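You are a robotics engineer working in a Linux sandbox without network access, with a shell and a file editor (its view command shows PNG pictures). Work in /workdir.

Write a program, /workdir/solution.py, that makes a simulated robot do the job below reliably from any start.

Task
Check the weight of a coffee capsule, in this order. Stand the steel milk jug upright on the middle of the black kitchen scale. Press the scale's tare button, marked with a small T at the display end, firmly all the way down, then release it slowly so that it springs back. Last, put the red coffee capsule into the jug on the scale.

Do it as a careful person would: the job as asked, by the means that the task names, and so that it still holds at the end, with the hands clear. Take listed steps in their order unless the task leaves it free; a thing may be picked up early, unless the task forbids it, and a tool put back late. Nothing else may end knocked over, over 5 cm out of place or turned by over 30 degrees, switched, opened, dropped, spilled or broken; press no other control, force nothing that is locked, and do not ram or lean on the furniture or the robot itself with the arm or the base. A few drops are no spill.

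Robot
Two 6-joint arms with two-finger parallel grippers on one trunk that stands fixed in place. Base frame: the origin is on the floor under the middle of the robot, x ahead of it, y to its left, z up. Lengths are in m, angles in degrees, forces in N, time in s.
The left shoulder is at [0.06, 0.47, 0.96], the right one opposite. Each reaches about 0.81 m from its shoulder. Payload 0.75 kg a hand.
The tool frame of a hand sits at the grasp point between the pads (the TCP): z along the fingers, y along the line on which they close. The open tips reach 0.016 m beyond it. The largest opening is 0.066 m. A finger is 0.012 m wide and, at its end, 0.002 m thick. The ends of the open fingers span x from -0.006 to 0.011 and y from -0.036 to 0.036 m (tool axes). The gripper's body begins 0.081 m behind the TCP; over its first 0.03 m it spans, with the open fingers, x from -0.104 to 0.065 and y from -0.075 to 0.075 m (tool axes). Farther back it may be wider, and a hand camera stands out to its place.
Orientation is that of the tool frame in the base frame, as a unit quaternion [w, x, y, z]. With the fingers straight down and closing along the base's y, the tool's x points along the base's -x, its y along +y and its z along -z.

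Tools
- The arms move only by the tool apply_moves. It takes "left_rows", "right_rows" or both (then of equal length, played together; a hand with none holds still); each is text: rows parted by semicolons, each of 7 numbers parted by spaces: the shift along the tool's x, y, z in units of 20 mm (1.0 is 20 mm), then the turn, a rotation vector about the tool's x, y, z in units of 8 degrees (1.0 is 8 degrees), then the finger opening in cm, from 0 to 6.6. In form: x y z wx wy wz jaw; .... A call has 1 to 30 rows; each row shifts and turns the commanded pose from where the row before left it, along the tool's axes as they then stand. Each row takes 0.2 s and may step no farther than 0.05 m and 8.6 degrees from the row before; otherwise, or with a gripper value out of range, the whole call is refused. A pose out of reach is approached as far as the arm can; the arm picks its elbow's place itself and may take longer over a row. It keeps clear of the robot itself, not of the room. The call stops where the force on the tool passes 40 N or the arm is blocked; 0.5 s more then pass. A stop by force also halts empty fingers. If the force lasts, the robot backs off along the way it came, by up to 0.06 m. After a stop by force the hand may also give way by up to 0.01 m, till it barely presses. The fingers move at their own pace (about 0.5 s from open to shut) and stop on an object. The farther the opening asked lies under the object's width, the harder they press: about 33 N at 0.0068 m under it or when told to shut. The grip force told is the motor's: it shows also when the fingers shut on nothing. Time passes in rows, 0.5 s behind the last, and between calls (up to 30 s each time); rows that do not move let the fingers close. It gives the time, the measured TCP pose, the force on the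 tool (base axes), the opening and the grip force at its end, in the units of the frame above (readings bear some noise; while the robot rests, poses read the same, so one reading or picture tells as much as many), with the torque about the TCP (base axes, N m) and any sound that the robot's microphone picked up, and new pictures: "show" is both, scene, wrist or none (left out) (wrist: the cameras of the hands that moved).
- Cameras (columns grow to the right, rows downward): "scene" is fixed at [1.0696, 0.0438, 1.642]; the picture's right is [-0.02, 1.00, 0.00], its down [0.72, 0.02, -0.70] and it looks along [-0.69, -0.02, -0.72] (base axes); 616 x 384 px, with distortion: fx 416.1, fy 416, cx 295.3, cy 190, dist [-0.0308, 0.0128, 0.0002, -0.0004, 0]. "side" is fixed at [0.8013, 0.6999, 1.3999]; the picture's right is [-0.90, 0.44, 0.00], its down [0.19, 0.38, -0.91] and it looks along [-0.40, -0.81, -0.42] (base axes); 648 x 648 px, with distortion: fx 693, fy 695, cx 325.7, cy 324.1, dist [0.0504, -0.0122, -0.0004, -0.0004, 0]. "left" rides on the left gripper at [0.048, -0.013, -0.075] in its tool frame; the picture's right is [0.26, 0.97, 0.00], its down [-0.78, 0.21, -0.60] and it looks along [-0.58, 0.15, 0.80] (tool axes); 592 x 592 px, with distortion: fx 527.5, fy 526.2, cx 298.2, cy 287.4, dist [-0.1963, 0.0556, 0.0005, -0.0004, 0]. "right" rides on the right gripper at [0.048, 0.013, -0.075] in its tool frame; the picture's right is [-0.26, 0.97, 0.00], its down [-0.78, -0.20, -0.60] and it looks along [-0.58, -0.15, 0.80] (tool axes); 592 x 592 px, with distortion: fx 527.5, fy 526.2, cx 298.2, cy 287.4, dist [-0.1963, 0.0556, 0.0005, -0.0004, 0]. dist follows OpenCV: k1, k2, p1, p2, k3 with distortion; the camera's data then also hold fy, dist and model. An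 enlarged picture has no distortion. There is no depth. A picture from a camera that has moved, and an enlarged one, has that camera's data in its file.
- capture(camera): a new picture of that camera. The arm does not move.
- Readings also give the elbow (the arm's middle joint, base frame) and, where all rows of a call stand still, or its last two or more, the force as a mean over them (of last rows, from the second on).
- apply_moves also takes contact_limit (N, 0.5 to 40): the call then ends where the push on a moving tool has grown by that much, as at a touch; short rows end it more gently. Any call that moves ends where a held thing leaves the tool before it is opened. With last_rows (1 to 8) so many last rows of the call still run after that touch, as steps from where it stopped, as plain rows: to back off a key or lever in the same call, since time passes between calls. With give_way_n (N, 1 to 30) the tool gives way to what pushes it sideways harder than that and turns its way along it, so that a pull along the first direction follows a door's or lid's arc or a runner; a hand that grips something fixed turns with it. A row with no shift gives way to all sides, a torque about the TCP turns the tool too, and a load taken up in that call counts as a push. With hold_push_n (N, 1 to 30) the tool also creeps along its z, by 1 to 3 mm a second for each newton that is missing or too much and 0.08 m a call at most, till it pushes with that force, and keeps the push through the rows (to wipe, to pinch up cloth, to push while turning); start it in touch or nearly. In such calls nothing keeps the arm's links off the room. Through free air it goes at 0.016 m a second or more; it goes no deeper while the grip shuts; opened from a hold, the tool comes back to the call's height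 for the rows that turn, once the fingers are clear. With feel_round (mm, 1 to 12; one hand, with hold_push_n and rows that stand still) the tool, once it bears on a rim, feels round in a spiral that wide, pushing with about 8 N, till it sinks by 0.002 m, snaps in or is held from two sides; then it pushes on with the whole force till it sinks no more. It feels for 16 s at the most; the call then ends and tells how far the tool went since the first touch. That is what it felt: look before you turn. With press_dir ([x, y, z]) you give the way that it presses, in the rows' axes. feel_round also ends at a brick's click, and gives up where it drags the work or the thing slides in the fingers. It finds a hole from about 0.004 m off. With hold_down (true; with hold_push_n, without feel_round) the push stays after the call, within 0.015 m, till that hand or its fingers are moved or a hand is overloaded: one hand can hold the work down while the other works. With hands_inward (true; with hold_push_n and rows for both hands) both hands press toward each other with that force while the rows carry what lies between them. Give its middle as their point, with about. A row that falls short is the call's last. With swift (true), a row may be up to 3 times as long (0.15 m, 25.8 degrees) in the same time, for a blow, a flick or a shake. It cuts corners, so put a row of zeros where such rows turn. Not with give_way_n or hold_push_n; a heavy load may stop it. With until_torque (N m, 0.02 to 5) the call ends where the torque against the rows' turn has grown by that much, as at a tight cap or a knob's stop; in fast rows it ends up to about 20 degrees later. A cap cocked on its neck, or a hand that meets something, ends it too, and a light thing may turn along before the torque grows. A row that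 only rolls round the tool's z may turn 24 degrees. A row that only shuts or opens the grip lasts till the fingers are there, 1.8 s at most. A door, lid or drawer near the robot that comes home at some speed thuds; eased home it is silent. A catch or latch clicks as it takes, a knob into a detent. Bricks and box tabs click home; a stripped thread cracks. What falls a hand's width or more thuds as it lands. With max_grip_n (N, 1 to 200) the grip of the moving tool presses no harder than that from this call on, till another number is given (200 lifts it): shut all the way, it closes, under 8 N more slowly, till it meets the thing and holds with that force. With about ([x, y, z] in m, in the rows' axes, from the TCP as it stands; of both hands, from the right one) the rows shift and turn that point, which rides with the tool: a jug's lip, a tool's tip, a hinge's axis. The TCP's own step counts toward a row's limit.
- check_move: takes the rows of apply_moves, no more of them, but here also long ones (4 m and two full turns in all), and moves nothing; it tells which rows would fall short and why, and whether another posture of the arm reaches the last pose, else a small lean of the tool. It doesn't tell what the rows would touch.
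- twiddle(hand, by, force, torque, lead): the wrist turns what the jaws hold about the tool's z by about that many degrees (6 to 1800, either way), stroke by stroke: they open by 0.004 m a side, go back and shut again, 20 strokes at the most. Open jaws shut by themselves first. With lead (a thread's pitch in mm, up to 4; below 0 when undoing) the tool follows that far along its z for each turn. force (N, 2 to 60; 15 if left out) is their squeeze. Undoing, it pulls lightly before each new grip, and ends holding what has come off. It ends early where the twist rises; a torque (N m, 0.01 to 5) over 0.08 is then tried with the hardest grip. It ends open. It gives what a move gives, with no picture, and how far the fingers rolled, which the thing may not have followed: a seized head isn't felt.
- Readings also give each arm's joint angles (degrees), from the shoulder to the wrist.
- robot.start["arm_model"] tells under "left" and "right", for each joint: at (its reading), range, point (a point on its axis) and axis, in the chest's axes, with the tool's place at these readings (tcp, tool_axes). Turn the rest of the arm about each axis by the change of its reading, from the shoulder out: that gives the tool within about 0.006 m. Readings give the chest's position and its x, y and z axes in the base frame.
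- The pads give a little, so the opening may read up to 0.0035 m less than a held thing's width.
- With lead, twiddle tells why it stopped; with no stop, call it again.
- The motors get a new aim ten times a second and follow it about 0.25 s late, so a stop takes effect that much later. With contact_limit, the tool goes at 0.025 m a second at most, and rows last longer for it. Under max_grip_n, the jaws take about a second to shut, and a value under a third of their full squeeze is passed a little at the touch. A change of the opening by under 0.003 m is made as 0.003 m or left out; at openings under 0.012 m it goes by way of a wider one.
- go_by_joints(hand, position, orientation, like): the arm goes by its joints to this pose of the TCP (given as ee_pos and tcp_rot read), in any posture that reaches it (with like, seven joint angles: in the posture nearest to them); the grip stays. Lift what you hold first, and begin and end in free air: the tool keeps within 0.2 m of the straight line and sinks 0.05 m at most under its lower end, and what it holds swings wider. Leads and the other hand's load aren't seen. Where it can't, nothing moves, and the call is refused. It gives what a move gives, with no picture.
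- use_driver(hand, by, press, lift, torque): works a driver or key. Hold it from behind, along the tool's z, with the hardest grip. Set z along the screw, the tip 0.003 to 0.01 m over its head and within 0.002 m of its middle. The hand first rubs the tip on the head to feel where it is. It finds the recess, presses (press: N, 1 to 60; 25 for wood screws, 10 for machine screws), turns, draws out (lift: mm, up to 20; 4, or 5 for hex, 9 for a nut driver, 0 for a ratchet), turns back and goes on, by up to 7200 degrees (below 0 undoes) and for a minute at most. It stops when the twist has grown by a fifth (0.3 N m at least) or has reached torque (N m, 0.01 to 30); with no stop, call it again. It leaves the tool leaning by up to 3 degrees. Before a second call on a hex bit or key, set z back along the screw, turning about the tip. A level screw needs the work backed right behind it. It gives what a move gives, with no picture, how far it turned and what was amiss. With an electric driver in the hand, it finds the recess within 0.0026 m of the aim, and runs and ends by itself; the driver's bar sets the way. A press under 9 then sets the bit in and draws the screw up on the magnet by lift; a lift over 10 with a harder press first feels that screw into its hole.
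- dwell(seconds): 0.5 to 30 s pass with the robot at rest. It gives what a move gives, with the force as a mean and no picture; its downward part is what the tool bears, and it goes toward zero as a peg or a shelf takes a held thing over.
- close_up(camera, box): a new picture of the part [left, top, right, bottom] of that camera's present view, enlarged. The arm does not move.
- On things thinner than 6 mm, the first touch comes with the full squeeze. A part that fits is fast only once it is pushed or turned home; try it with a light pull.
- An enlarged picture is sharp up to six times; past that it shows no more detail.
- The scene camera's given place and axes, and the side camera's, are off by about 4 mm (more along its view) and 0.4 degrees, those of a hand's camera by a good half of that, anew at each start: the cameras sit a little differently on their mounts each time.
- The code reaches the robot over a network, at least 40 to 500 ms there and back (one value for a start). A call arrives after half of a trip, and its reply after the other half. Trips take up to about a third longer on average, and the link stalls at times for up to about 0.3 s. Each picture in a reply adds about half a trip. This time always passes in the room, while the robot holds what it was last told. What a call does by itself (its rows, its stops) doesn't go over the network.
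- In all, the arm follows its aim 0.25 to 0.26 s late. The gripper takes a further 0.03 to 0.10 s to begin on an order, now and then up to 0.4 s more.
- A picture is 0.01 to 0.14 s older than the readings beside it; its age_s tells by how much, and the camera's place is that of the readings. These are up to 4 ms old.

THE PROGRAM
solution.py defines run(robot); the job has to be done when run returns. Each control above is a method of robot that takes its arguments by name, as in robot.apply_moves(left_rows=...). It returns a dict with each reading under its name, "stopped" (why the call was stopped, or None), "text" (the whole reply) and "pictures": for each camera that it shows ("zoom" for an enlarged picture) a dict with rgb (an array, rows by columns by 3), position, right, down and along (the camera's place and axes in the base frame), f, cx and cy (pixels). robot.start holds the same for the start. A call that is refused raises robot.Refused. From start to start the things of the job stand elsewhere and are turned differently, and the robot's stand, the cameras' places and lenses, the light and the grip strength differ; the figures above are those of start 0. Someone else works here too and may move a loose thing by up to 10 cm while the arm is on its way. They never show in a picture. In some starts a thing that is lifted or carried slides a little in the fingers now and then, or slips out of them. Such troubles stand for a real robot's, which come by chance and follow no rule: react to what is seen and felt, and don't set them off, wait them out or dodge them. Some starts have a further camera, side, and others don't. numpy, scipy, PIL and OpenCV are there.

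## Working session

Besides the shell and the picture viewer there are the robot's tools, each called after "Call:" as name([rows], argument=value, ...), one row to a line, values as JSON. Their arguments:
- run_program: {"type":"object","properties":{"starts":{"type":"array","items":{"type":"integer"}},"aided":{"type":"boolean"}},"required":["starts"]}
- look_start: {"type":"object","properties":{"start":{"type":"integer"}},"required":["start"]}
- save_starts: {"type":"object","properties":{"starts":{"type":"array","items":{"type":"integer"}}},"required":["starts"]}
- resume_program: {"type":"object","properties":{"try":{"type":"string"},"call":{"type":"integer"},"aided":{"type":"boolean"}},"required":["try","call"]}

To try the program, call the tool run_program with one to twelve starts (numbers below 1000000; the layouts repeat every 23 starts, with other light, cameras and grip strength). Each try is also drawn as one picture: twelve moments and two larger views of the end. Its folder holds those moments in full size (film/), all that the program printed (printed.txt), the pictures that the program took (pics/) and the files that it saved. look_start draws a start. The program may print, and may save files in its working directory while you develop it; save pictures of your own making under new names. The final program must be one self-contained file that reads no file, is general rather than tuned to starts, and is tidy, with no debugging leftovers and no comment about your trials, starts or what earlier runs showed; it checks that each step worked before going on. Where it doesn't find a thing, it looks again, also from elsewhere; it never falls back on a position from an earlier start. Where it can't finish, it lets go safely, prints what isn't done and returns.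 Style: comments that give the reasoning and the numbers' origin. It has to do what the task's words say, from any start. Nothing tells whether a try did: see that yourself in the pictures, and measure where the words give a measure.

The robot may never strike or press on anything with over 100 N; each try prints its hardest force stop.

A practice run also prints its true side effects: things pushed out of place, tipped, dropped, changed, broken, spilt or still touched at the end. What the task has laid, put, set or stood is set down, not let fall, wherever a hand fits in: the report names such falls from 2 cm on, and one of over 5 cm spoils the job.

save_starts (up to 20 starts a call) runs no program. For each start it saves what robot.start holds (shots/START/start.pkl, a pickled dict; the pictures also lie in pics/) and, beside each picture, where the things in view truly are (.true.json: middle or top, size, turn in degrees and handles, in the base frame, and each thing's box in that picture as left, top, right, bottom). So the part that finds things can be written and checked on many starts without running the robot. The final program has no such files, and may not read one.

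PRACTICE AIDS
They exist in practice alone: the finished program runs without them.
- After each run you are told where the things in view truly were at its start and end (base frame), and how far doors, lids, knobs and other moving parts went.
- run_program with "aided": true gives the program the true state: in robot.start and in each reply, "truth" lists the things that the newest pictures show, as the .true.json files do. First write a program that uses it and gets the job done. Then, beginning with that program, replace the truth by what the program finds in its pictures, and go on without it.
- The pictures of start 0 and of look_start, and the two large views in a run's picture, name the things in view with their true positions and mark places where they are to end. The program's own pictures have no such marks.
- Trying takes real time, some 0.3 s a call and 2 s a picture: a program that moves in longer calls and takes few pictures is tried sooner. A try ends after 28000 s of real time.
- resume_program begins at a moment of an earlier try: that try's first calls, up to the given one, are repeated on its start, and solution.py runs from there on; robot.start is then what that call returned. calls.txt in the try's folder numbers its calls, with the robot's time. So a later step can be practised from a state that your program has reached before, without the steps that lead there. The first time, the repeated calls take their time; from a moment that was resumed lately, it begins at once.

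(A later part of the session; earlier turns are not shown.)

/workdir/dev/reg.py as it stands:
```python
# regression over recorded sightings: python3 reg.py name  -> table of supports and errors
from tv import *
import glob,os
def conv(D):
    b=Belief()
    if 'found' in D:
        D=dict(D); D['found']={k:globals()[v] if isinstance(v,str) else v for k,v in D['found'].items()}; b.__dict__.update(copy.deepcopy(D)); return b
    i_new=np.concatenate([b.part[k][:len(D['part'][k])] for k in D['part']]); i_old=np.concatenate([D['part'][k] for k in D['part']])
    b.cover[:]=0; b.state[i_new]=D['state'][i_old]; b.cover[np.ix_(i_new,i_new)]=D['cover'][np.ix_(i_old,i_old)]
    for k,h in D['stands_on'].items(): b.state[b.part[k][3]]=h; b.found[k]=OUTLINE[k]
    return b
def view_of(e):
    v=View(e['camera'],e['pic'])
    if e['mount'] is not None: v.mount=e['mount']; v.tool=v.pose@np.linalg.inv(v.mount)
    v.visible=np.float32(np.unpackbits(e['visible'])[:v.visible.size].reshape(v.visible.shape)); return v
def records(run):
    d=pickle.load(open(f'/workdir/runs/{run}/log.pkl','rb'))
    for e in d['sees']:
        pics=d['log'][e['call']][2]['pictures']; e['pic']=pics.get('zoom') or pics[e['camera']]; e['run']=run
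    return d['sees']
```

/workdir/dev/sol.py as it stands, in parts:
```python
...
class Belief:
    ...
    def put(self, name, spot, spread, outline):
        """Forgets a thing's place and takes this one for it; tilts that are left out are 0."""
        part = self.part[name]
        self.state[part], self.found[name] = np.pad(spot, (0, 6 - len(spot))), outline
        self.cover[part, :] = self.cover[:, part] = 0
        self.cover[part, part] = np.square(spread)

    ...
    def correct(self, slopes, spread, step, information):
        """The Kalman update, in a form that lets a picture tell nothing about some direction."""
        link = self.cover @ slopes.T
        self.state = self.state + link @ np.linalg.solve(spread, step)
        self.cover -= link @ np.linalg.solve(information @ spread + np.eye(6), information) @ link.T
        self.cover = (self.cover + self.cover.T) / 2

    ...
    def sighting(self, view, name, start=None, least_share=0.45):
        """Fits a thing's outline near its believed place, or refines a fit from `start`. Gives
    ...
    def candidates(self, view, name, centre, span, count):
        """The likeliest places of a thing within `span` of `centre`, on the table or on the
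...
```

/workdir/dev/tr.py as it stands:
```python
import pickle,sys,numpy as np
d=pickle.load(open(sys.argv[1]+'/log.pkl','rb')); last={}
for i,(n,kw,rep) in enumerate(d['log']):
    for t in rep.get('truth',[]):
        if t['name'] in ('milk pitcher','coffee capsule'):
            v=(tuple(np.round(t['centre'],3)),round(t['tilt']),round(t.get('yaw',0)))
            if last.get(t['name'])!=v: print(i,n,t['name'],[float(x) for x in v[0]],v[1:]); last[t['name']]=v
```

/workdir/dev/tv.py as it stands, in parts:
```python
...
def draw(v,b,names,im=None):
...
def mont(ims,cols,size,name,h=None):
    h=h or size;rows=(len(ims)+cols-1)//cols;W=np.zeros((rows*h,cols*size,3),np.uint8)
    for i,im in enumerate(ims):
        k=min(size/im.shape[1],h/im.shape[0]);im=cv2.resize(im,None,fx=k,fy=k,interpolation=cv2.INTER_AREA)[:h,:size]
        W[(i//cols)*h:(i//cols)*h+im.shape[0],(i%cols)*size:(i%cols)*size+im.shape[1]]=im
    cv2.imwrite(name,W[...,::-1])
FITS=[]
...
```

```bash
cd /workdir; cat dev/dbg.py; cat dev/rs.py; cut -c1-220 runs/040_start272/debug.txt | tail -120
```

```text
# ================= development only
import pickle as _pickle, time
np.set_printoptions(linewidth=200, suppress=True, precision=1)
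DBG = open('debug.txt', 'w'); LOG = []; SEES = []; SPY = []
def say(*a): print(*a, file=DBG, flush=True)
def truth_of(things):
    out = {}
    for t in things:
        y = t.get('yaw', 0) * DEG
        if t['name'] == 'milk pitcher': out['jug'] = np.r_[np.array(t['centre'][:2]) - .0175 * np.array([np.cos(y), np.sin(y)]), y]; out['jugzt'] = (t['centre'][2], t['tilt'])
        if t['name'] == 'coffee capsule': out['capsule'] = np.r_[t['centre'][:2], 0]; out['capzt'] = (t['centre'][2], t['tilt'])
        if t['name'] == 'kitchen scale pan': y += np.pi / 2; out['scale'] = np.r_[np.array(t['top'][:2]) - .018 * np.array([np.cos(y), np.sin(y)]), y]
        if 'tare' in t['name']: out['button'] = t['now']
    return out
class Spy:
    def __init__(s, r):
        s.r = r; s.start = r.start; s.Refused = r.Refused; s.truth = truth_of(r.start.get('truth', [])); s.clock = 0; s.last = r.start; LOG.append(('start', {}, r.start))
    def __getattr__(s, n):
        def call(**kw):
            try: rep = getattr(s.r, n)(**kw)
            except s.Refused as e: say('  REFUSED', n, e); raise
            s.truth.update(truth_of(rep.get('truth', []))); s.clock = rep.get('clock', s.clock)
            if 'left_ee_pos' in rep: s.last = rep
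            LOG.append((n, kw, rep))
            if rep.get('stopped'): say('  STOP', len(LOG) - 1, rep['stopped'])
            if rep.get('heard'): say('  SOUND', len(LOG) - 1, rep['heard'])
            return rep
        return call
_follow = Arm.follow
def follow(s, path, *a, **k):
    r = _follow(s, path, *a, **k); g = forward(s.side, path[-1])
    say(f'  #{len(LOG)-1} t{s.robot.clock:.0f} {s.side} to', np.round((g @ TIPS)[:3, 3] * 1000), 'miss', (s.tool @ TIPS - g @ TIPS)[:3, 3] * 1000, 'bend', round(s.joints[2] / DEG), 'open', round(s.opening * 1000, 1), 'F', s.robot.last[s.side + '_ft_force'])
    return r
Arm.follow = follow
FITS = []; _fit = View.fit
def fit(s, *a):
    r = _fit(s, *a); FITS.append(f'{r[2]:.2f}/{r[3]:.1f}'); return r
View.fit = fit
def _dump(b):
    d = copy.deepcopy(b).__dict__; d['found'] = {k: v.__name__ for k, v in d['found'].items()}; return d
_see = Belief.see
def see(s, view, name, centre, span):
    FITS.clear(); old = s[name].copy(); pre = copy.deepcopy(s); r = _see(s, view, name, centre, span)
    t = SPY[0].truth.get(name); e = None
    if t is not None: e = (s[name][:3] - t); e = np.array([e[0] * 1000, e[1] * 1000, wrap(e[2]) / DEG])
    ch = s[name] - old
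    say(f' #{len(LOG)-1} SEE {view.camera} {name} {r}', ' '.join(FITS[:3]) + (f' ..{len(FITS)} max {max(FITS)}' if len(FITS) > 3 else ''), (s.found[name].__name__[:5] + f' z{s[name][3]*1000:.0f} tilt{norm(s[name][4:])/DEG:.0f}' if r == 'moved' else ''), 'chg', np.array([ch[0] * 1000, ch[1] * 1000, wrap(ch[2]) / DEG]), 'err', e, SPY[0].truth.get(name[:3] + 'zt', ''), 'table', round(s.table * 1000, 1))
    SEES.append(dict(call=len(LOG) - 1, name=name, centre=centre, span=span, pre=_dump(pre), post=_dump(s), ok=r, camera=view.camera,
                     mount=getattr(view, 'mount', None), visible=np.packbits(view.visible > .5), truth=dict(SPY[0].truth)))
    return r
Belief.see = see
def traced(cls, name, show):
    old = getattr(cls, name)
    def new(s, *a, **k):
        try: r = old(s, *a, **k)
        except Trouble as e:
            if name == 'step': say('TROUBLE', e)
            raise
        text = show(s, a, r)
        if text is not None: say(name.upper(), f'#{len(LOG)-1}', text)
        return r
    setattr(cls, name, new)
def _desc(s, arm, tool):
    q = s.belief.joints(arm.side, tool); return 'lean%.0f bend%.0f roll%.0f' % (np.arccos(-tool[2, 2]) / DEG, q[2] / DEG, q[5] / DEG)
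traced(Job, 'step', lambda s, a, r: None)
traced(Job, 'plan', lambda s, a, r: f"{a[0]} c{r[0]:.1f} {r[1].side} {_desc(s, r[1], s.belief.thing(a[0]) @ r[2])} gap {1000 * s.clearance(r[1], s.belief.thing(a[0]) @ r[2], OPENING[a[0]], [a[0]]):.0f} -> " + ('jug' if r[3] is None else f"{r[3][:3, 3] * 1000} yaw {bearing(r[3][:3, 0]) / DEG:.0f}") if np.isfinite(r[0]) else 'none')
traced(Job, 'plan_press', lambda s, a, r: _desc(s, a[0], s.belief.thing('scale') @ r))
traced(Job, 'plan_drop', lambda s, a, r: _desc(s, a[0], r))
traced(Job, 'plan_push', lambda s, a, r: f"{r is not None} off {(s.belief.thing('jug') - s.pan())[:2, 3] * 1000} alpha {wrap(s.belief['jug'][2] - bearing((s.belief.thing('jug') - s.pan())[:3, 3])) / DEG:.0f}")
_tare = Job.tare
def tare(s):
    t = SPY[0].truth
    say('TARE off', (s.belief.thing('jug') - s.pan())[:2, 3] * 1000, 'true', (t['jug'][:2] - t['scale'][:2] - .018 * np.array([np.cos(t['scale'][2]), np.sin(t['scale'][2])])) * 1000 if 'jug' in t and 'scale' in t else ''); _tare(s)
Job.tare = tare
traced(Belief, 'see_fingers', lambda s, a, r: f"{a[0].camera} {r} {s[a[0].camera + ' camera'][:3] * 1000}")
traced(Job, 'grasp', lambda s, a, r: f"{a[1]} opening {a[0].opening * 1000:.1f}")
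traced(View, 'read_display', lambda s, a, r: str(r))
_run = run
def run(robot):
    robot = Spy(robot); SPY.append(robot)
    try: _run(robot)
    except Exception:
        import traceback; print(traceback.format_exc())
    say('END clock', robot.clock, 'calls', len(LOG))
    _pickle.dump(dict(log=LOG, sees=SEES), open('log.pkl', 'wb'))
def _carry(s, a, r):
    b = (r @ np.linalg.inv(a[1]))[:, :3, 3].copy(); b[:, 2] = s.belief.table; d = b[-1] - b[0]
    off = np.cross(d / norm(d), b - b[0])[:, 2] * 1000
    return f"n{len(r)} aside {off.min():.0f}..{off.max():.0f} capsule gap {1000 * (s.gap(b, ['scale', 'clutter']).min() - JUG_FOOT):.0f} bend {(s.belief.joints(a[0].side, r)[:, 2] / DEG).min():.0f}"
traced(Job, 'plan_carry', _carry)
traced(Job, 'clear_scale', lambda s, a, r: '')
# replay SEE calls: python3 dev/rs.py out cols size run:call[,call] ...
from reg import *
if __name__=='__main__':
    ims=[]
    for a in sys.argv[4:]:
        run,calls=a.split(':'); R=records(run)
        for c in map(int,calls.split(',')):
            for e in R:
                if e['call']==c:
                    v,b=view_of(e),conv(e['pre']); FITS.clear(); r=b.see(v,e['name'],e['centre'],e['span']); print(run,c,e['name'],e['ok'],'now',r,FITS[:6])
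                    im=draw(v,b,[e['name']]); cv2.putText(im,f'{run} {c} {r}',(10,25),0,.8,(0,255,255),2); ims.append(im)
    mont(ims,int(sys.argv[2]),int(sys.argv[3]),sys.argv[1])
PLAN #77 capsule c0.3 left lean25 bend44 roll6 gap 22 -> jug
  #78 t111 left to [610. 189. 959.] miss [-0.8  3.9 -6.3] bend 47 open 65.7 F [14.0, -8.6, 6.8]
 #79 SEE left capsule there 0.84/1.0  chg [-0.3  0.1 -0.5] err [-6.8 -4.2 -0.8] (0.913, 0) table 901.3
  #81 t114 left to [627. 179. 914.] miss [-1.3 -0.2 -3.6] bend 44 open 45.7 F [-17.1, 10.4, -0.2]
  #82 t114 left to [627. 179. 914.] miss [-0.7 -0.1 -1.9] bend 44 open 45.7 F [-5.1, 1.8, -9.4]
GRASP #83 capsule opening 26.2
  #84 t118 left to [632. 177. 973.] miss [-0.2 -0.6 -3.1] bend 42 open 26.2 F [5.0, -2.6, -4.3]
PLAN_DROP #84 lean0 bend60 roll2
  STOP 85 stopped in row 4 (left hand): the held thing left the tool; the commanded pose is now the measured one
  #86 t122 left to [ 629.  178. 1074.] miss [  3.3  -1.2 -19.4] bend 40 open 0.0 F [-14.3, 6.4, -10.5]
TROUBLE the left arm stopped in row 4 (left hand): the held thing left the tool; the commanded pose is now the measured one
  #87 t123 left to [ 631.  177. 1068.] miss [ 0.1 -0.1  4.1] bend 39 open 0.0 F [16.1, -7.5, 3.0]
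  #88 t125 left to [ 382.  272. 1025.] miss [-0.3 -1.4  0.7] bend 79 open 0.0 F [14.5, -8.0, 3.8]
 #90 SEE left scale there 0.71/0.7 0.70/0.7 0.56/0.6 ..9 max 0.71/0.7  chg [ 0.  -0.1  0. ] err [-6.9 -3.1  0. ]  table 901.4
READ_DISPLAY #90 zero
  #91 t129 left to [ 309.  475. 1150.] miss [-0.8  1.3  3.9] bend 76 open 66.0 F [-0.2, -0.9, -9.6]
 #93 SEE scene capsule moved 0.55/1.0 0.97/1.0 0.81/1.0 ..27 max 0.97/1.0 capsu z10 tilt6 chg [-22.5 -96.7   0.9] err [-12.3  -9.    0.1] (0.913, 180) table 901.4
PLAN #95 capsule c1.9 left lean45 bend38 roll-70 gap 12 -> jug
  #96 t134 left to [ 460.  334. 1107.] miss [-3.8  1.6 -7.5] bend 50 open 66.0 F [-18.1, 6.1, -11.8]
 #97 SEE left jug there 0.67/1.0  chg [ 0. -0.  0.] err [-7.7 -4.1 -0.4] (0.963, 0) table 901.4
  #98 t137 left to [554. 109. 980.] miss [-0.5  0.2 -4. ] bend 35 open 66.0 F [6.3, -3.0, 7.1]
 #99 SEE left capsule None 0.21/1.0 0.19/1.0 0.00/0.0 ..32 max 0.23/1.0  chg [0. 0. 0.] err [-12.3  -9.    0.1] (0.913, 180) table 901.4
  #100 t140 left to [ 487.  140. 1074.] miss [ 0.7 -2.3  1.3] bend 35 open 66.0 F [21.4, -17.3, 10.0]
 #101 SEE left capsule None 0.24/1.0 0.25/1.0 0.00/0.0 ..30 max 0.54/1.0  chg [0. 0. 0.] err [-12.3  -9.    0.1] (0.913, 180) table 901.4
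TROUBLE the hand's camera does not find the capsule where it was thought to be
  #102 t142 left to [ 488.  138. 1075.] miss [-1.8  1.7  0.3] bend 35 open 66.0 F [-7.7, 6.6, -12.6]
  #103 t144 left to [ 382.  272. 1025.] miss [-3.7 -0.2  1.7] bend 80 open 66.0 F [13.2, -9.5, 6.4]
 #104 SEE left scale there 0.71/0.7 0.71/0.7 0.57/0.6 ..9 max 0.71/0.7  chg [-0.  -0.1  0. ] err [-6.9 -3.1  0. ]  table 901.4
READ_DISPLAY #104 zero
  #105 t148 left to [ 309.  475. 1150.] miss [1.5 0.6 1.5] bend 77 open 66.0 F [0.8, -0.8, -9.6]
  #108 t151 left to [ 472.  227. 1127.] miss [ 0.8  1.7 -6.7] bend 36 open 66.0 F [-19.5, 11.4, -13.9]
 #109 SEE left capsule moved 0.25/1.0 0.00/0.0 0.00/0.0 ..29 max 0.69/1.0 lying z0 tilt0 chg [ 10.5  -5.8 -82.7] err [ -1.8 -14.9 -82.6] (0.913, 180) table 901.4
  #110 t155 left to [ 309.  475. 1150.] miss [ 2.2 -2.   1.7] bend 77 open 66.0 F [11.8, -1.6, 9.0]
PLAN #112 capsule c4.6 left lean50 bend38 roll-71 gap 3 -> jug
  #113 t158 left to [ 460.  334. 1107.] miss [ 3.5  1.8 -2.8] bend 48 open 66.0 F [-19.1, 8.4, -12.9]
 #114 SEE left jug there 0.63/1.0 0.46/1.0 0.13/1.0 ..29 max 0.65/1.0  chg [ 0.  0. -0.] err [-7.7 -4.1 -0.4] (0.963, 0) table 901.5
  #115 t163 left to [560. 105. 965.] miss [-1.5 -0.2  2.5] bend 44 open 66.0 F [4.6, -2.7, 7.8]
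 #116 SEE left capsule None 0.27/1.0 0.19/1.0 0.00/0.0 ..31 max 0.27/1.0  chg [0. 0. 0.] err [ -1.5 -15.1 -82.6] (0.913, 180) table 901.5
  #117 t165 left to [ 487.  141. 1053.] miss [-0.6 -2.   0.6] bend 50 open 66.0 F [18.8, -13.3, 6.8]
 #118 SEE left capsule None 0.35/1.0 0.25/1.0 0.00/0.0 ..32 max 0.53/1.0  chg [0. 0. 0.] err [ -1.5 -15.1 -82.6] (0.913, 180) table 901.5
TROUBLE the hand's camera does not find the capsule where it was thought to be
  #119 t168 left to [ 486.  140. 1065.] miss [-1.4  1.1  2.1] bend 50 open 66.0 F [2.4, -1.9, -4.3]
  #120 t170 left to [ 383.  271. 1025.] miss [ 2.4  2.4 -2.9] bend 80 open 66.0 F [13.1, -9.5, 3.9]
 #121 SEE left scale there 0.68/0.7 0.68/0.7 0.58/0.5 ..10 max 0.70/0.7  chg [-0. -0.  0.] err [-6.9 -3.1  0. ]  table 901.5
READ_DISPLAY #121 zero
  #122 t173 left to [ 309.  475. 1150.] miss [-0.1 -2.4  0.8] bend 77 open 66.0 F [0.0, -1.2, -10.0]
  #125 t177 left to [ 331.  100. 1127.] miss [ 0.6  1.1 -2.2] bend 43 open 66.0 F [-12.4, 16.5, -12.6]
 #126 SEE left capsule None   chg [0. 0. 0.] err [ -1.6 -15.3 -82.6] (0.913, 180) table 901.5
  #127 t179 left to [ 282.  209. 1150.] miss [ 1.  -0.8  0.1] bend 59 open 66.0 F [9.5, -13.0, 10.0]
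 #128 SEE left capsule None 0.26/1.0 0.14/1.0 0.33/1.0 ..28 max 0.59/1.0  chg [0. 0. 0.] err [ -1.6 -15.3 -82.6] (0.913, 180) table 901.5
  #129 t182 left to [ 436.  207. 1127.] miss [-3.5 -0.9 -0.7] bend 44 open 66.0 F [-16.7, 11.7, -13.5]
 #130 SEE left capsule moved 0.29/1.0 0.00/0.0 0.08/1.0 ..29 max 0.62/1.0 lying z0 tilt0 chg [ 6.   8.3 91.1] err [ 4.5 -7.   8.5] (0.913, 180) table 901.5
  #131 t186 left to [ 309.  475. 1150.] miss [-1.9  0.3  0.5] bend 78 open 66.0 F [11.8, -2.1, 9.4]
PLAN #133 capsule c5.2 left lean45 bend42 roll-57 gap 0 -> jug
  #134 t189 left to [ 460.  334. 1107.] miss [ 1.5 -0.8 -2.7] bend 48 open 66.0 F [-18.5, 6.0, -11.5]
 #135 SEE left jug there 0.65/1.0  chg [ 0.  0. -0.] err [-7.7 -4.3 -0.4] (0.963, 0) table 901.6
  #136 t193 left to [566. 113. 965.] miss [1.9 0.1 0.3] bend 44 open 66.0 F [-6.1, 4.4, -0.2]
 #137 SEE left capsule None 0.25/1.0 0.09/1.0 0.00/0.0 ..5 max 0.25/1.0  chg [0. 0. 0.] err [ 4.7 -6.9  8.5] (0.913, 180) table 901.6
  #138 t194 left to [ 493.  148. 1053.] miss [ 0.1 -1.3 -2.8] bend 50 open 66.0 F [20.1, -13.5, 6.2]
 #139 SEE left capsule None 0.40/1.0 0.20/1.0 0.00/0.0 ..5 max 0.40/1.0  chg [0. 0. 0.] err [ 4.7 -6.9  8.5] (0.913, 180) table 901.6
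TROUBLE the hand's camera does not find the capsule where it was thought to be
  #140 t196 left to [ 492.  147. 1061.] miss [-0.4 -0.3  2. ] bend 49 open 66.0 F [0.1, -0.1, -8.7]
  #141 t198 left to [ 383.  271. 1025.] miss [ 1.2  2.8 -2.3] bend 80 open 66.0 F [14.3, -10.1, 3.5]
 #142 SEE left scale there 0.71/0.7 0.71/0.7 0.59/0.6 ..9 max 0.71/0.7  chg [-0. -0.  0.] err [-7.  -3.2  0. ]  table 901.6
READ_DISPLAY #142 zero
  #143 t201 left to [ 309.  475. 1150.] miss [-4.3 -2.1  1.5] bend 78 open 66.0 F [0.2, -0.5, -8.8]
  #146 t205 left to [ 332.  100. 1127.] miss [ 0.1 -1.  -0.5] bend 43 open 66.0 F [-9.1, 14.4, -12.1]
 #147 SEE left capsule None   chg [0. 0. 0.] err [ 4.6 -7.   8.5] (0.913, 180) table 901.6
  #148 t207 left to [ 283.  209. 1150.] miss [ 0.  -3.1  0.2] bend 58 open 66.0 F [10.6, -13.5, 11.1]
 #149 SEE left capsule moved 0.35/1.0 0.18/1.0 0.12/1.0 ..29 max 0.61/1.0 lying z0 tilt0 chg [   2.8   -7.6 -156.7] err [   7.4  -14.6 -148.2] (0.913, 180) table 901.6
  #150 t211 left to [ 309.  475. 1150.] miss [-2.4  1.7 -1.4] bend 78 open 66.0 F [12.5, -0.1, 11.9]
PLAN #152 capsule c5.4 left lean45 bend46 roll48 gap 0 -> jug
  #153 t214 left to [ 461.  334. 1107.] miss [-0.5  0.9 -0.4] bend 49 open 66.0 F [-17.8, 7.0, -11.1]
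 #154 SEE left jug there 0.65/1.0  chg [-0.  0.  0.] err [-7.7 -4.2 -0.4] (0.963, 0) table 901.7
  #155 t216 left to [570. 105. 965.] miss [0.1 1.3 2.8] bend 40 open 66.0 F [-21.9, 15.3, -4.6]
 #156 SEE left capsule None 0.16/1.0 0.12/1.0 0.00/0.0 ..5 max 0.16/1.0  chg [0. 0. 0.] err [   8.2  -14.9 -148.2] (0.913, 180) table 901.7
  #157 t218 left to [ 497.  140. 1053.] miss [ 0.8  2.  -6.6] bend 49 open 66.0 F [19.8, -13.9, 7.1]
 #158 SEE left capsule None 0.22/1.0 0.25/1.0 0.00/0.0 ..31 max 0.49/1.0  chg [0. 0. 0.] err [   8.2  -14.9 -148.2] (0.913, 180) table 901.7
TROUBLE the hand's camera does not find the capsule where it was thought to be
  #159 t221 left to [ 496.  143. 1069.] miss [-2.2  0.8 -5. ] bend 49 open 66.0 F [-1.1, 1.5, -8.4]
  #160 t223 left to [ 382.  271. 1025.] miss [ 1.5 -2.   2.9] bend 78 open 66.0 F [13.8, -10.0, 2.9]
 #161 SEE left scale there 0.68/0.7 0.68/0.7 0.58/0.6 ..9 max 0.68/0.7  chg [-0. -0.  0.] err [-7.  -3.1  0. ]  table 901.7
READ_DISPLAY #161 zero
  #162 t226 left to [ 309.  475. 1150.] miss [-0.7  1.   2.5] bend 77 open 66.0 F [4.0, -1.4, -4.9]
  #165 t230 left to [ 332.   99. 1127.] miss [ 1.8 -0.3  2.6] bend 42 open 66.0 F [-12.8, 17.6, -15.5]
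 #166 SEE left capsule None   chg [0. 0. 0.] err [   8.   -14.9 -148.2] (0.913, 180) table 901.7
  #167 t232 left to [ 283.  209. 1150.] miss [ 0.2 -1.3 -1. ] bend 58 open 66.0 F [10.0, -13.0, 10.8]
 #168 SEE left capsule moved 0.40/1.0 0.14/1.0 0.33/1.0 ..28 max 0.62/1.0 lying z0 tilt0 chg [-4.5  2.2 97.2] err [  3.5 -12.7 -50.9] (0.913, 180) table 901.7
  #169 t236 left to [ 309.  475. 1150.] miss [ 2.5 -0.8  0.9] bend 77 open 66.0 F [12.2, -1.3, 11.0]
PLAN #171 capsule c4.9 left lean40 bend44 roll30 gap 0 -> jug
  #172 t239 left to [ 461.  334. 1107.] miss [-2.2  2.   0.7] bend 49 open 66.0 F [-17.6, 7.3, -11.8]
 #173 SEE left jug there 0.67/1.0  chg [ 0.  0. -0.] err [-7.6 -4.2 -0.4] (0.963, 0) table 901.8
  #174 t242 left to [565. 107. 965.] miss [ 1.8 -2.1 -4.6] bend 42 open 66.0 F [-4.4, 4.4, 2.2]
 #175 SEE left capsule None 0.25/1.0 0.21/1.0 0.00/0.0 ..32 max 0.27/1.0  chg [0. 0. 0.] err [  4.  -12.8 -50.9] (0.913, 180) table 901.8
  #176 t245 left to [ 493.  142. 1053.] miss [-0.9 -0.4 -6.3] bend 50 open 66.0 F [14.3, -11.8, 3.1]
 #177 SEE left capsule None 0.38/1.0 0.21/1.0 0.00/0.0 ..4 max 0.38/1.0  chg [0. 0. 0.] err [  4.  -12.8 -50.9] (0.913, 180) table 901.8
TROUBLE the hand's camera does not find the capsule where it was thought to be
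  #178 t246 left to [ 490.  143. 1069.] miss [-2.   1.   0.4] bend 50 open 66.0 F [-0.4, 1.3, -7.9]
  #179 t248 left to [ 383.  271. 1025.] miss [-0.5  0.2  1.8] bend 79 open 66.0 F [13.5, -9.9, 3.7]
 #180 SEE left scale there 0.71/0.7 0.71/0.7 0.57/0.6 ..9 max 0.71/0.7  chg [-0. -0.  0.] err [-7. -3.  0.]  table 901.8
READ_DISPLAY #180 zero
  #181 t252 left to [ 309.  475. 1150.] miss [ 0.6 -2.3  2.4] bend 77 open 66.0 F [-0.4, -1.3, -10.4]
  #184 t256 left to [ 332.   99. 1127.] miss [ 1.7 -0.5  1. ] bend 42 open 66.0 F [-11.1, 17.2, -14.5]
 #185 SEE left capsule None   chg [0. 0. 0.] err [  3.6 -12.8 -50.9] (0.913, 180) table 901.8
  #186 t258 left to [ 283.  208. 1151.] miss [2.1 2.2 0.2] bend 58 open 66.0 F [7.5, -9.9, 6.4]
 #187 SEE left capsule None 0.38/1.0 0.20/1.0 0.38/1.0 ..28 max 0.59/1.0  chg [0. 0. 0.] err [  3.6 -12.8 -50.9] (0.913, 180) table 901.8
  #188 t261 left to [ 436.  206. 1127.] miss [0.4 0.1 1.8] bend 42 open 66.0 F [-16.6, 10.5, -13.0]
 #189 SEE left capsule moved 0.27/1.0 0.00/0.0 0.16/1.0 ..30 max 0.65/1.0 lying z0 tilt0 chg [ 0.8  6.3 60.3] err [ 4.3 -6.4  9.4] (0.913, 180) table 901.7
  #190 t265 left to [ 309.  475. 1150.] miss [ 0.  -2.  -3.2] bend 78 open 66.0 F [12.3, -1.0, 8.5]
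PLAN #192 capsule c5.2 left lean50 bend47 roll-66 gap 0 -> jug
  #193 t268 left to [ 461.  334. 1107.] miss [-2.8  1.6 -0.6] bend 50 open 66.0 F [-17.3, 6.5, -11.8]
 #194 SEE left jug there 0.66/1.0  chg [-0.  0. -0.] err [-7.7 -4.2 -0.4] (0.963, 0) table 901.8
  #195 t271 left to [567. 112. 965.] miss [-0.6  2.6  2.6] bend 44 open 66.0 F [5.3, -2.9, 6.6]
 #196 SEE left capsule None 0.27/1.0 0.10/1.0 0.00/0.0 ..5 max 0.27/1.0  chg [0. 0. 0.] err [ 5.1 -6.7  9.4] (0.913, 180) table 901.8
  #197 t273 left to [ 493.  147. 1053.] miss [-0.7 -0.3 -3.3] bend 50 open 66.0 F [20.1, -14.9, 7.0]
 #198 SEE left capsule None 0.40/1.0 0.20/1.0 0.00/0.0 ..5 max 0.40/1.0  chg [0. 0. 0.] err [ 5.1 -6.7  9.4] (0.913, 180) table 901.8
TROUBLE the hand's camera does not find the capsule where it was thought to be
  #199 t274 left to [ 492.  147. 1061.] miss [-1.8 -0.8 -2.9] bend 50 open 66.0 F [-0.4, 2.1, -8.7]
  #200 t278 left to [ 309.  475. 1150.] miss [3.4 1.7 0.9] bend 77 open 66.0 F [12.2, -1.2, 8.6]
END clock 277.5 calls 201
```

```bash
cd /workdir; ls runs/040_start272 runs/040_start272/pics | head -120; python3 dev/tr.py runs/040_start272 | tail -20
```

```text
runs/040_start272:
calls.txt
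debug.txt
film
film.png
log.pkl
pics
printed.txt
solution.py

runs/040_start272/pics:
000_left.json
000_left.png
000_right.json
000_right.png
000_scene.json
000_scene.png
000_side.json
000_side.png
003_scene.json
003_scene.png
004_zoom.json
004_zoom.png
005_scene.json
005_scene.png
006_zoom.json
006_zoom.png
007_scene.json
007_scene.png
008_zoom.json
008_zoom.png
009_scene.json
009_scene.png
010_side.json
010_side.png
012_left.json
012_left.png
015_left.json
015_left.png
017_left.json
017_left.png
028_zoom.json
028_zoom.png
035_left.json
035_left.png
038_left.json
038_left.png
040_left.json
040_left.png
057_left.json
057_left.png
061_scene.json
061_scene.png
062_side.json
062_side.png
064_left.json
064_left.png
067_left.json
067_left.png
069_left.json
069_left.png
082_left.json
082_left.png
085_scene.json
085_scene.png
086_zoom.json
086_zoom.png
087_scene.json
087_scene.png
088_side.json
088_side.png
090_left.json
090_left.png
093_left.json
093_left.png
095_left.json
095_left.png
108_left.json
108_left.png
111_scene.json
111_scene.png
112_zoom.json
112_zoom.png
113_scene.json
113_scene.png
114_side.json
114_side.png
116_left.json
116_left.png
118_left.json
118_left.png
121_left.json
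121_left.png
124_left.json
124_left.png
127_scene.json
127_scene.png
128_side.json
128_side.png
130_left.json
130_left.png
132_scene.json
132_scene.png
133_side.json
133_side.png
135_left.json
135_left.png
137_left.json
137_left.png
140_left.json
140_left.png
143_left.json
143_left.png
145_scene.json
145_scene.png
146_side.json
146_side.png
148_left.json
148_left.png
150_left.json
0 start milk pitcher [0.382, 0.063, 0.945] (0, 136)
0 start coffee capsule [0.613, 0.213, 0.913] (0, 85)
20 apply_moves milk pitcher [0.383, 0.064, 0.946] (1, 136)
21 apply_moves milk pitcher [0.385, 0.064, 0.994] (6, 136)
22 apply_moves milk pitcher [0.495, 0.349, 0.999] (2, 134)
23 apply_moves milk pitcher [0.494, 0.348, 0.978] (1, 135)
24 apply_moves milk pitcher [0.494, 0.346, 0.964] (1, 134)
26 apply_moves milk pitcher [0.494, 0.346, 0.963] (0, 134)
61 apply_moves coffee capsule [0.613, 0.213, 0.914] (0, 85)
62 apply_moves coffee capsule [0.619, 0.209, 0.965] (5, 85)
63 apply_moves coffee capsule [0.625, 0.186, 0.913] (0, 117)
83 apply_moves coffee capsule [0.626, 0.187, 0.914] (0, 118)
84 apply_moves coffee capsule [0.63, 0.184, 0.966] (5, 118)
85 apply_moves coffee capsule [0.608, 0.094, 0.913] (180, 172)
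```

```bash
cd /workdir; cat dev/reg.py | head -60; export OMP_NUM_THREADS=1 PYTHONPATH=$PYTHONPATH:dev; timeout 300 python3 dev/rs.py /tmp/a.png 3 560 040_start272:93,99,101,109,116,128
```

```text
# regression over recorded sightings: python3 reg.py name  -> table of supports and errors
from tv import *
import glob,os
def conv(D):
    b=Belief()
    if 'found' in D:
        D=dict(D); D['found']={k:globals()[v] if isinstance(v,str) else v for k,v in D['found'].items()}; b.__dict__.update(copy.deepcopy(D)); return b
    i_new=np.concatenate([b.part[k][:len(D['part'][k])] for k in D['part']]); i_old=np.concatenate([D['part'][k] for k in D['part']])
    b.cover[:]=0; b.state[i_new]=D['state'][i_old]; b.cover[np.ix_(i_new,i_new)]=D['cover'][np.ix_(i_old,i_old)]
    for k,h in D['stands_on'].items(): b.state[b.part[k][3]]=h; b.found[k]=OUTLINE[k]
    return b
def view_of(e):
    v=View(e['camera'],e['pic'])
    if e['mount'] is not None: v.mount=e['mount']; v.tool=v.pose@np.linalg.inv(v.mount)
    v.visible=np.float32(np.unpackbits(e['visible'])[:v.visible.size].reshape(v.visible.shape)); return v
def records(run):
    d=pickle.load(open(f'/workdir/runs/{run}/log.pkl','rb'))
    for e in d['sees']:
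        pics=d['log'][e['call']][2]['pictures']; e['pic']=pics.get('zoom') or pics[e['camera']]; e['run']=run
    return d['sees']
040_start272 93 capsule moved now moved [(0.55, 1.0), (0.97, 1.0), (0.81, 1.0), (0.28, 1.0), (0.07, 1.0), (0.52, 1.0)]
040_start272 99 capsule None now None [(0.21, 1.0), (0.19, 1.0), (0.0, 0.0), (0.23, 1.0), (0.0, 0.0), (0.08, 1.0)]
040_start272 101 capsule None now None [(0.24, 1.0), (0.25, 1.0), (0.0, 0.0), (0.19, 1.0), (0.25, 1.0), (0.38, 1.0)]
040_start272 109 capsule moved now moved [(0.25, 1.0), (0.0, 0.0), (0.0, 0.0), (0.48, 1.0), (0.23, 1.0), (0.6, 1.0)]
040_start272 116 capsule None now None [(0.27, 1.0), (0.19, 1.0), (0.0, 0.0), (0.23, 1.0), (0.0, 0.0), (0.0, 0.0)]
040_start272 128 capsule None now None [(0.26, 1.0), (0.14, 1.0), (0.33, 1.0), (0.31, 1.0), (0.52, 1.0), (0.33, 1.0)]
```

View /tmp/a.png

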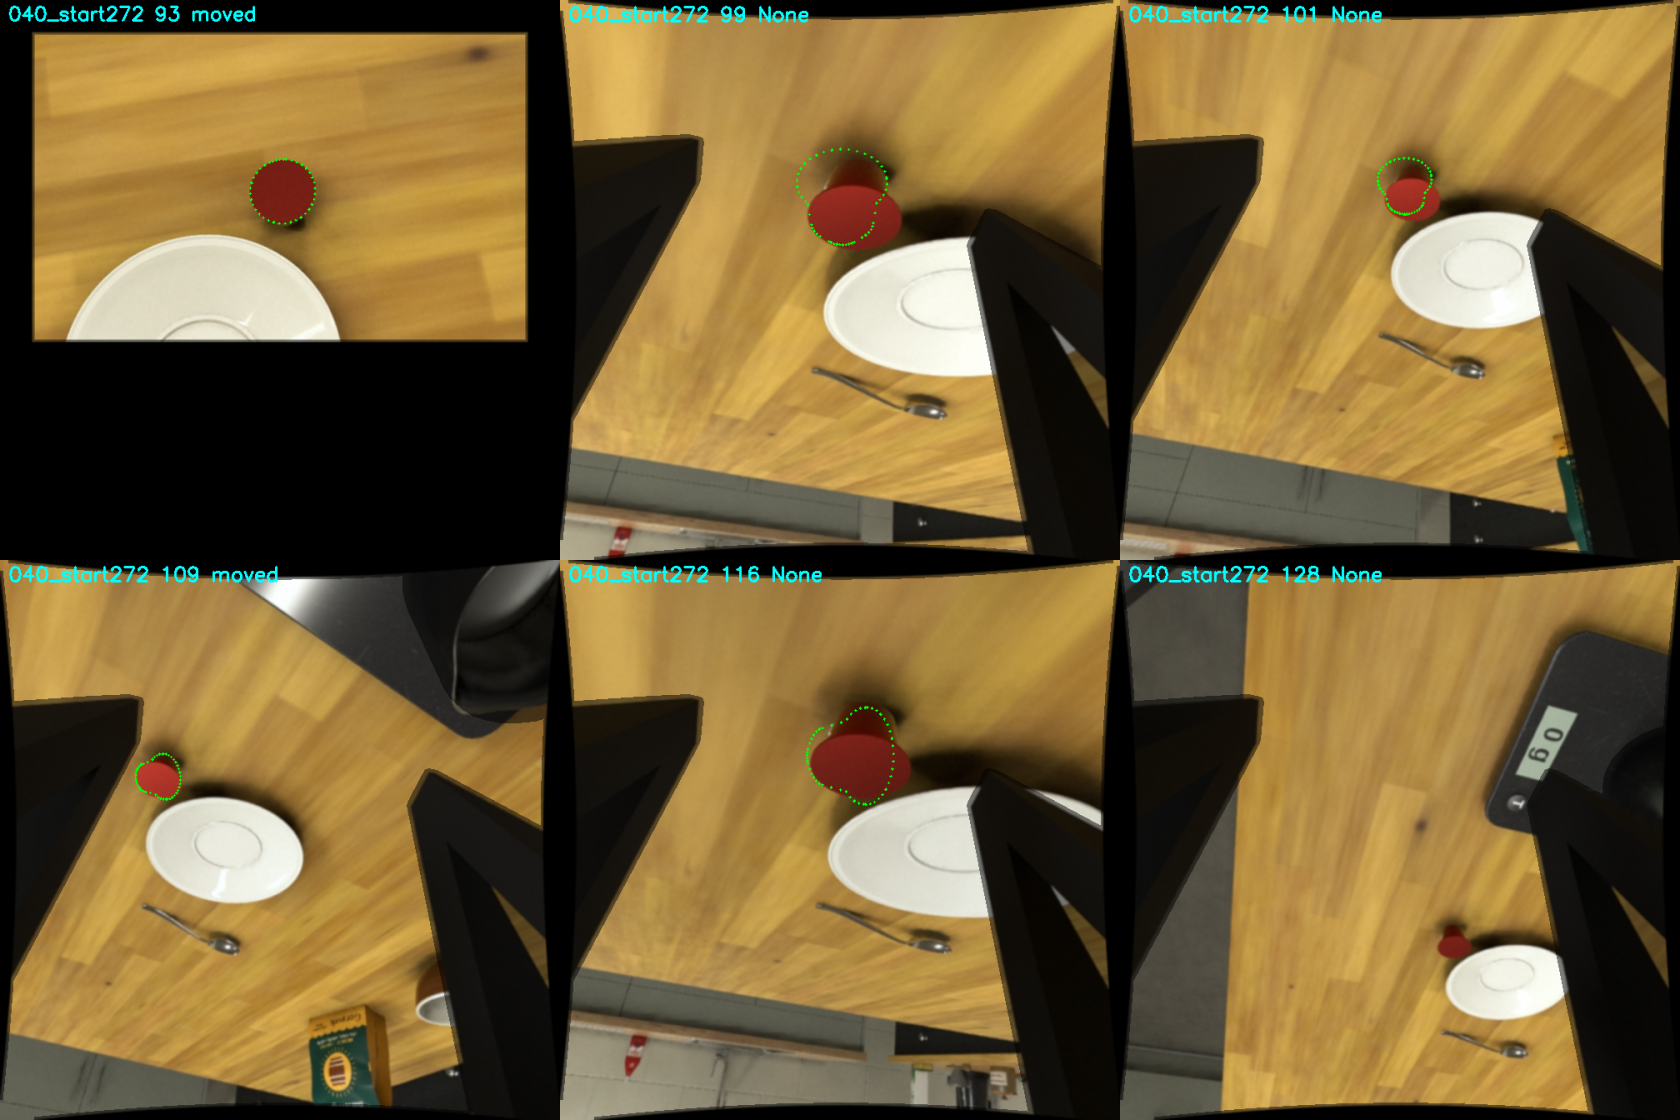

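```bash
cd /workdir; cat dev/tv.py | head -50; cat > dev/up1.py <<'E'
from reg import *
R=records('040_start272'); ims=[]
for c in 99,101,109,116,128,137:
    e=[e for e in R if e['call']==c][0]
    v,b=view_of(e),conv(e['pre'])
    spots=b.candidates(v,'capsule',e['centre'],e['span'],4)
    print(c,[np.round(s*1000) for s in spots],e['truth']['capsule'])
    b.put('capsule',spots[0],b.FLAT,upturned_capsule_outline)
    im0=draw(v,b,['capsule'])
    s,found,up=b.sighting(v,'capsule'); print('  ',s,FITS[-1], up[2]@np.linalg.solve(up[1],up[2]), np.round(up[2]*1000,1))
    b.correct(*up)
    ims+=[im0,draw(v,b,['capsule'])]
mont(ims,4,480,'/tmp/a.png')
E
export OMP_NUM_THREADS=1 PYTHONPATH=$PYTHONPATH:dev; timeout 300 python3 dev/up1.py
```

```text
import sys,pickle,json,time; sys.path.insert(0,'/workdir/dev')
from sol import *
np.set_printoptions(linewidth=200,suppress=True,precision=2)
def truth(things):
    out={}
    for t in things:
        y=t.get('yaw',0)*DEG
        if t['name']=='milk pitcher': out['jug']=np.r_[np.array(t['centre'][:2])-.0175*np.array([np.cos(y),np.sin(y)]),y]
        if t['name']=='coffee capsule': out['capsule']=np.r_[t['centre'][:2],0]
        if t['name']=='kitchen scale pan': y+=np.pi/2; out['scale']=np.r_[np.array(t['top'][:2])-.018*np.array([np.cos(y),np.sin(y)]),y]
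    return out
def err(b,n,t): d=b[n]-t[n]; return np.array([d[0]*1000,d[1]*1000,0 if n=='capsule' else wrap(d[2])/DEG])
def draw(v,b,names,im=None):
    im=np.uint8(v.rgb*(0.5+0.5*v.visible[...,None])) if im is None else im
    for n in names:
        if n not in b.found: continue
        T=np.linalg.inv(b.camera(v))@b.thing(n)
        for e in b.found[n](np.linalg.inv(T)[:3,3]):
            for u in v.project(place(T,e[1])):
                if abs(u).max()<3000: cv2.circle(im,tuple(int(a) for a in np.round(u*8)),10,(0,255,0),-1,shift=3)
    return im
def mont(ims,cols,size,name,h=None):
    h=h or size;rows=(len(ims)+cols-1)//cols;W=np.zeros((rows*h,cols*size,3),np.uint8)
    for i,im in enumerate(ims):
        k=min(size/im.shape[1],h/im.shape[0]);im=cv2.resize(im,None,fx=k,fy=k,interpolation=cv2.INTER_AREA)[:h,:size]
        W[(i//cols)*h:(i//cols)*h+im.shape[0],(i%cols)*size:(i%cols)*size+im.shape[1]]=im
    cv2.imwrite(name,W[...,::-1])
FITS=[]
_fit=View.fit
def fit(s,*a):
    r=_fit(s,*a); FITS.append((round(float(r[2]),2),round(float(r[3]),2))); return r
View.fit=fit
99 [array([614.,  85.,   0.,   0.]), array([584.,  88.,   0.,   0.]), array([638.,  67.,   0.,   0.]), array([608.,  55.,   0.,   0.])] [0.61 0.09 0.  ]
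   0.18 (0.18, 1.0) 0.05622678782889625 [ -5.6   2.1   0.1   0.6  -0.6 -36.1]
101 [array([614.,  85.,   0.,   0.]), array([584.,  88.,   0.,   0.])] [0.61 0.09 0.  ]
   0.25 (0.25, 1.0) 0.024102098098669346 [-3.2  3.2  0.  -0.6 -0.2  3.4]
109 [array([612.,  82.,   0.,   0.]), array([588., 100.,   0.,   0.]), array([612.,  52.,   0.,   0.])] [0.61 0.09 0.  ]
   0.22916666666666666 (0.23, 1.0) 0.01337111841696697 [ 0.2  3.2  0.  -0.6 -0.2 -4. ]
116 [array([615.,  85.,   0.,   0.]), array([585.,  91.,   0.,   0.]), array([639.,  67.,   0.,   0.]), array([609.,  55.,   0.,   0.])] [0.61 0.09 0.  ]
   0.21153846153846154 (0.21, 1.0) 0.09277314366540815 [-8.2  3.2  0.1 -0.3 -0.7 13.6]
128 [array([617.,  84.,   0.,   0.]), array([587.,  90.,   0.,   0.])] [0.61 0.09 0.  ]
   0.3076923076923077 (0.31, 1.0) 0.10160701888092148 [-9.   2.6 -0.2  0.5 -0.2 11.5]
137 [array([616.,  81.,   0.,   0.]), array([592.,  99.,   0.,   0.]), array([646.,  81.,   0.,   0.]), array([619.,  51.,   0.,   0.])] [0.61 0.09 0.  ]
   0.15384615384615385 (0.15, 1.0) 0.07591686065264384 [-6.8  3.9  0.1 -0.7 -0.1 20.6]
```

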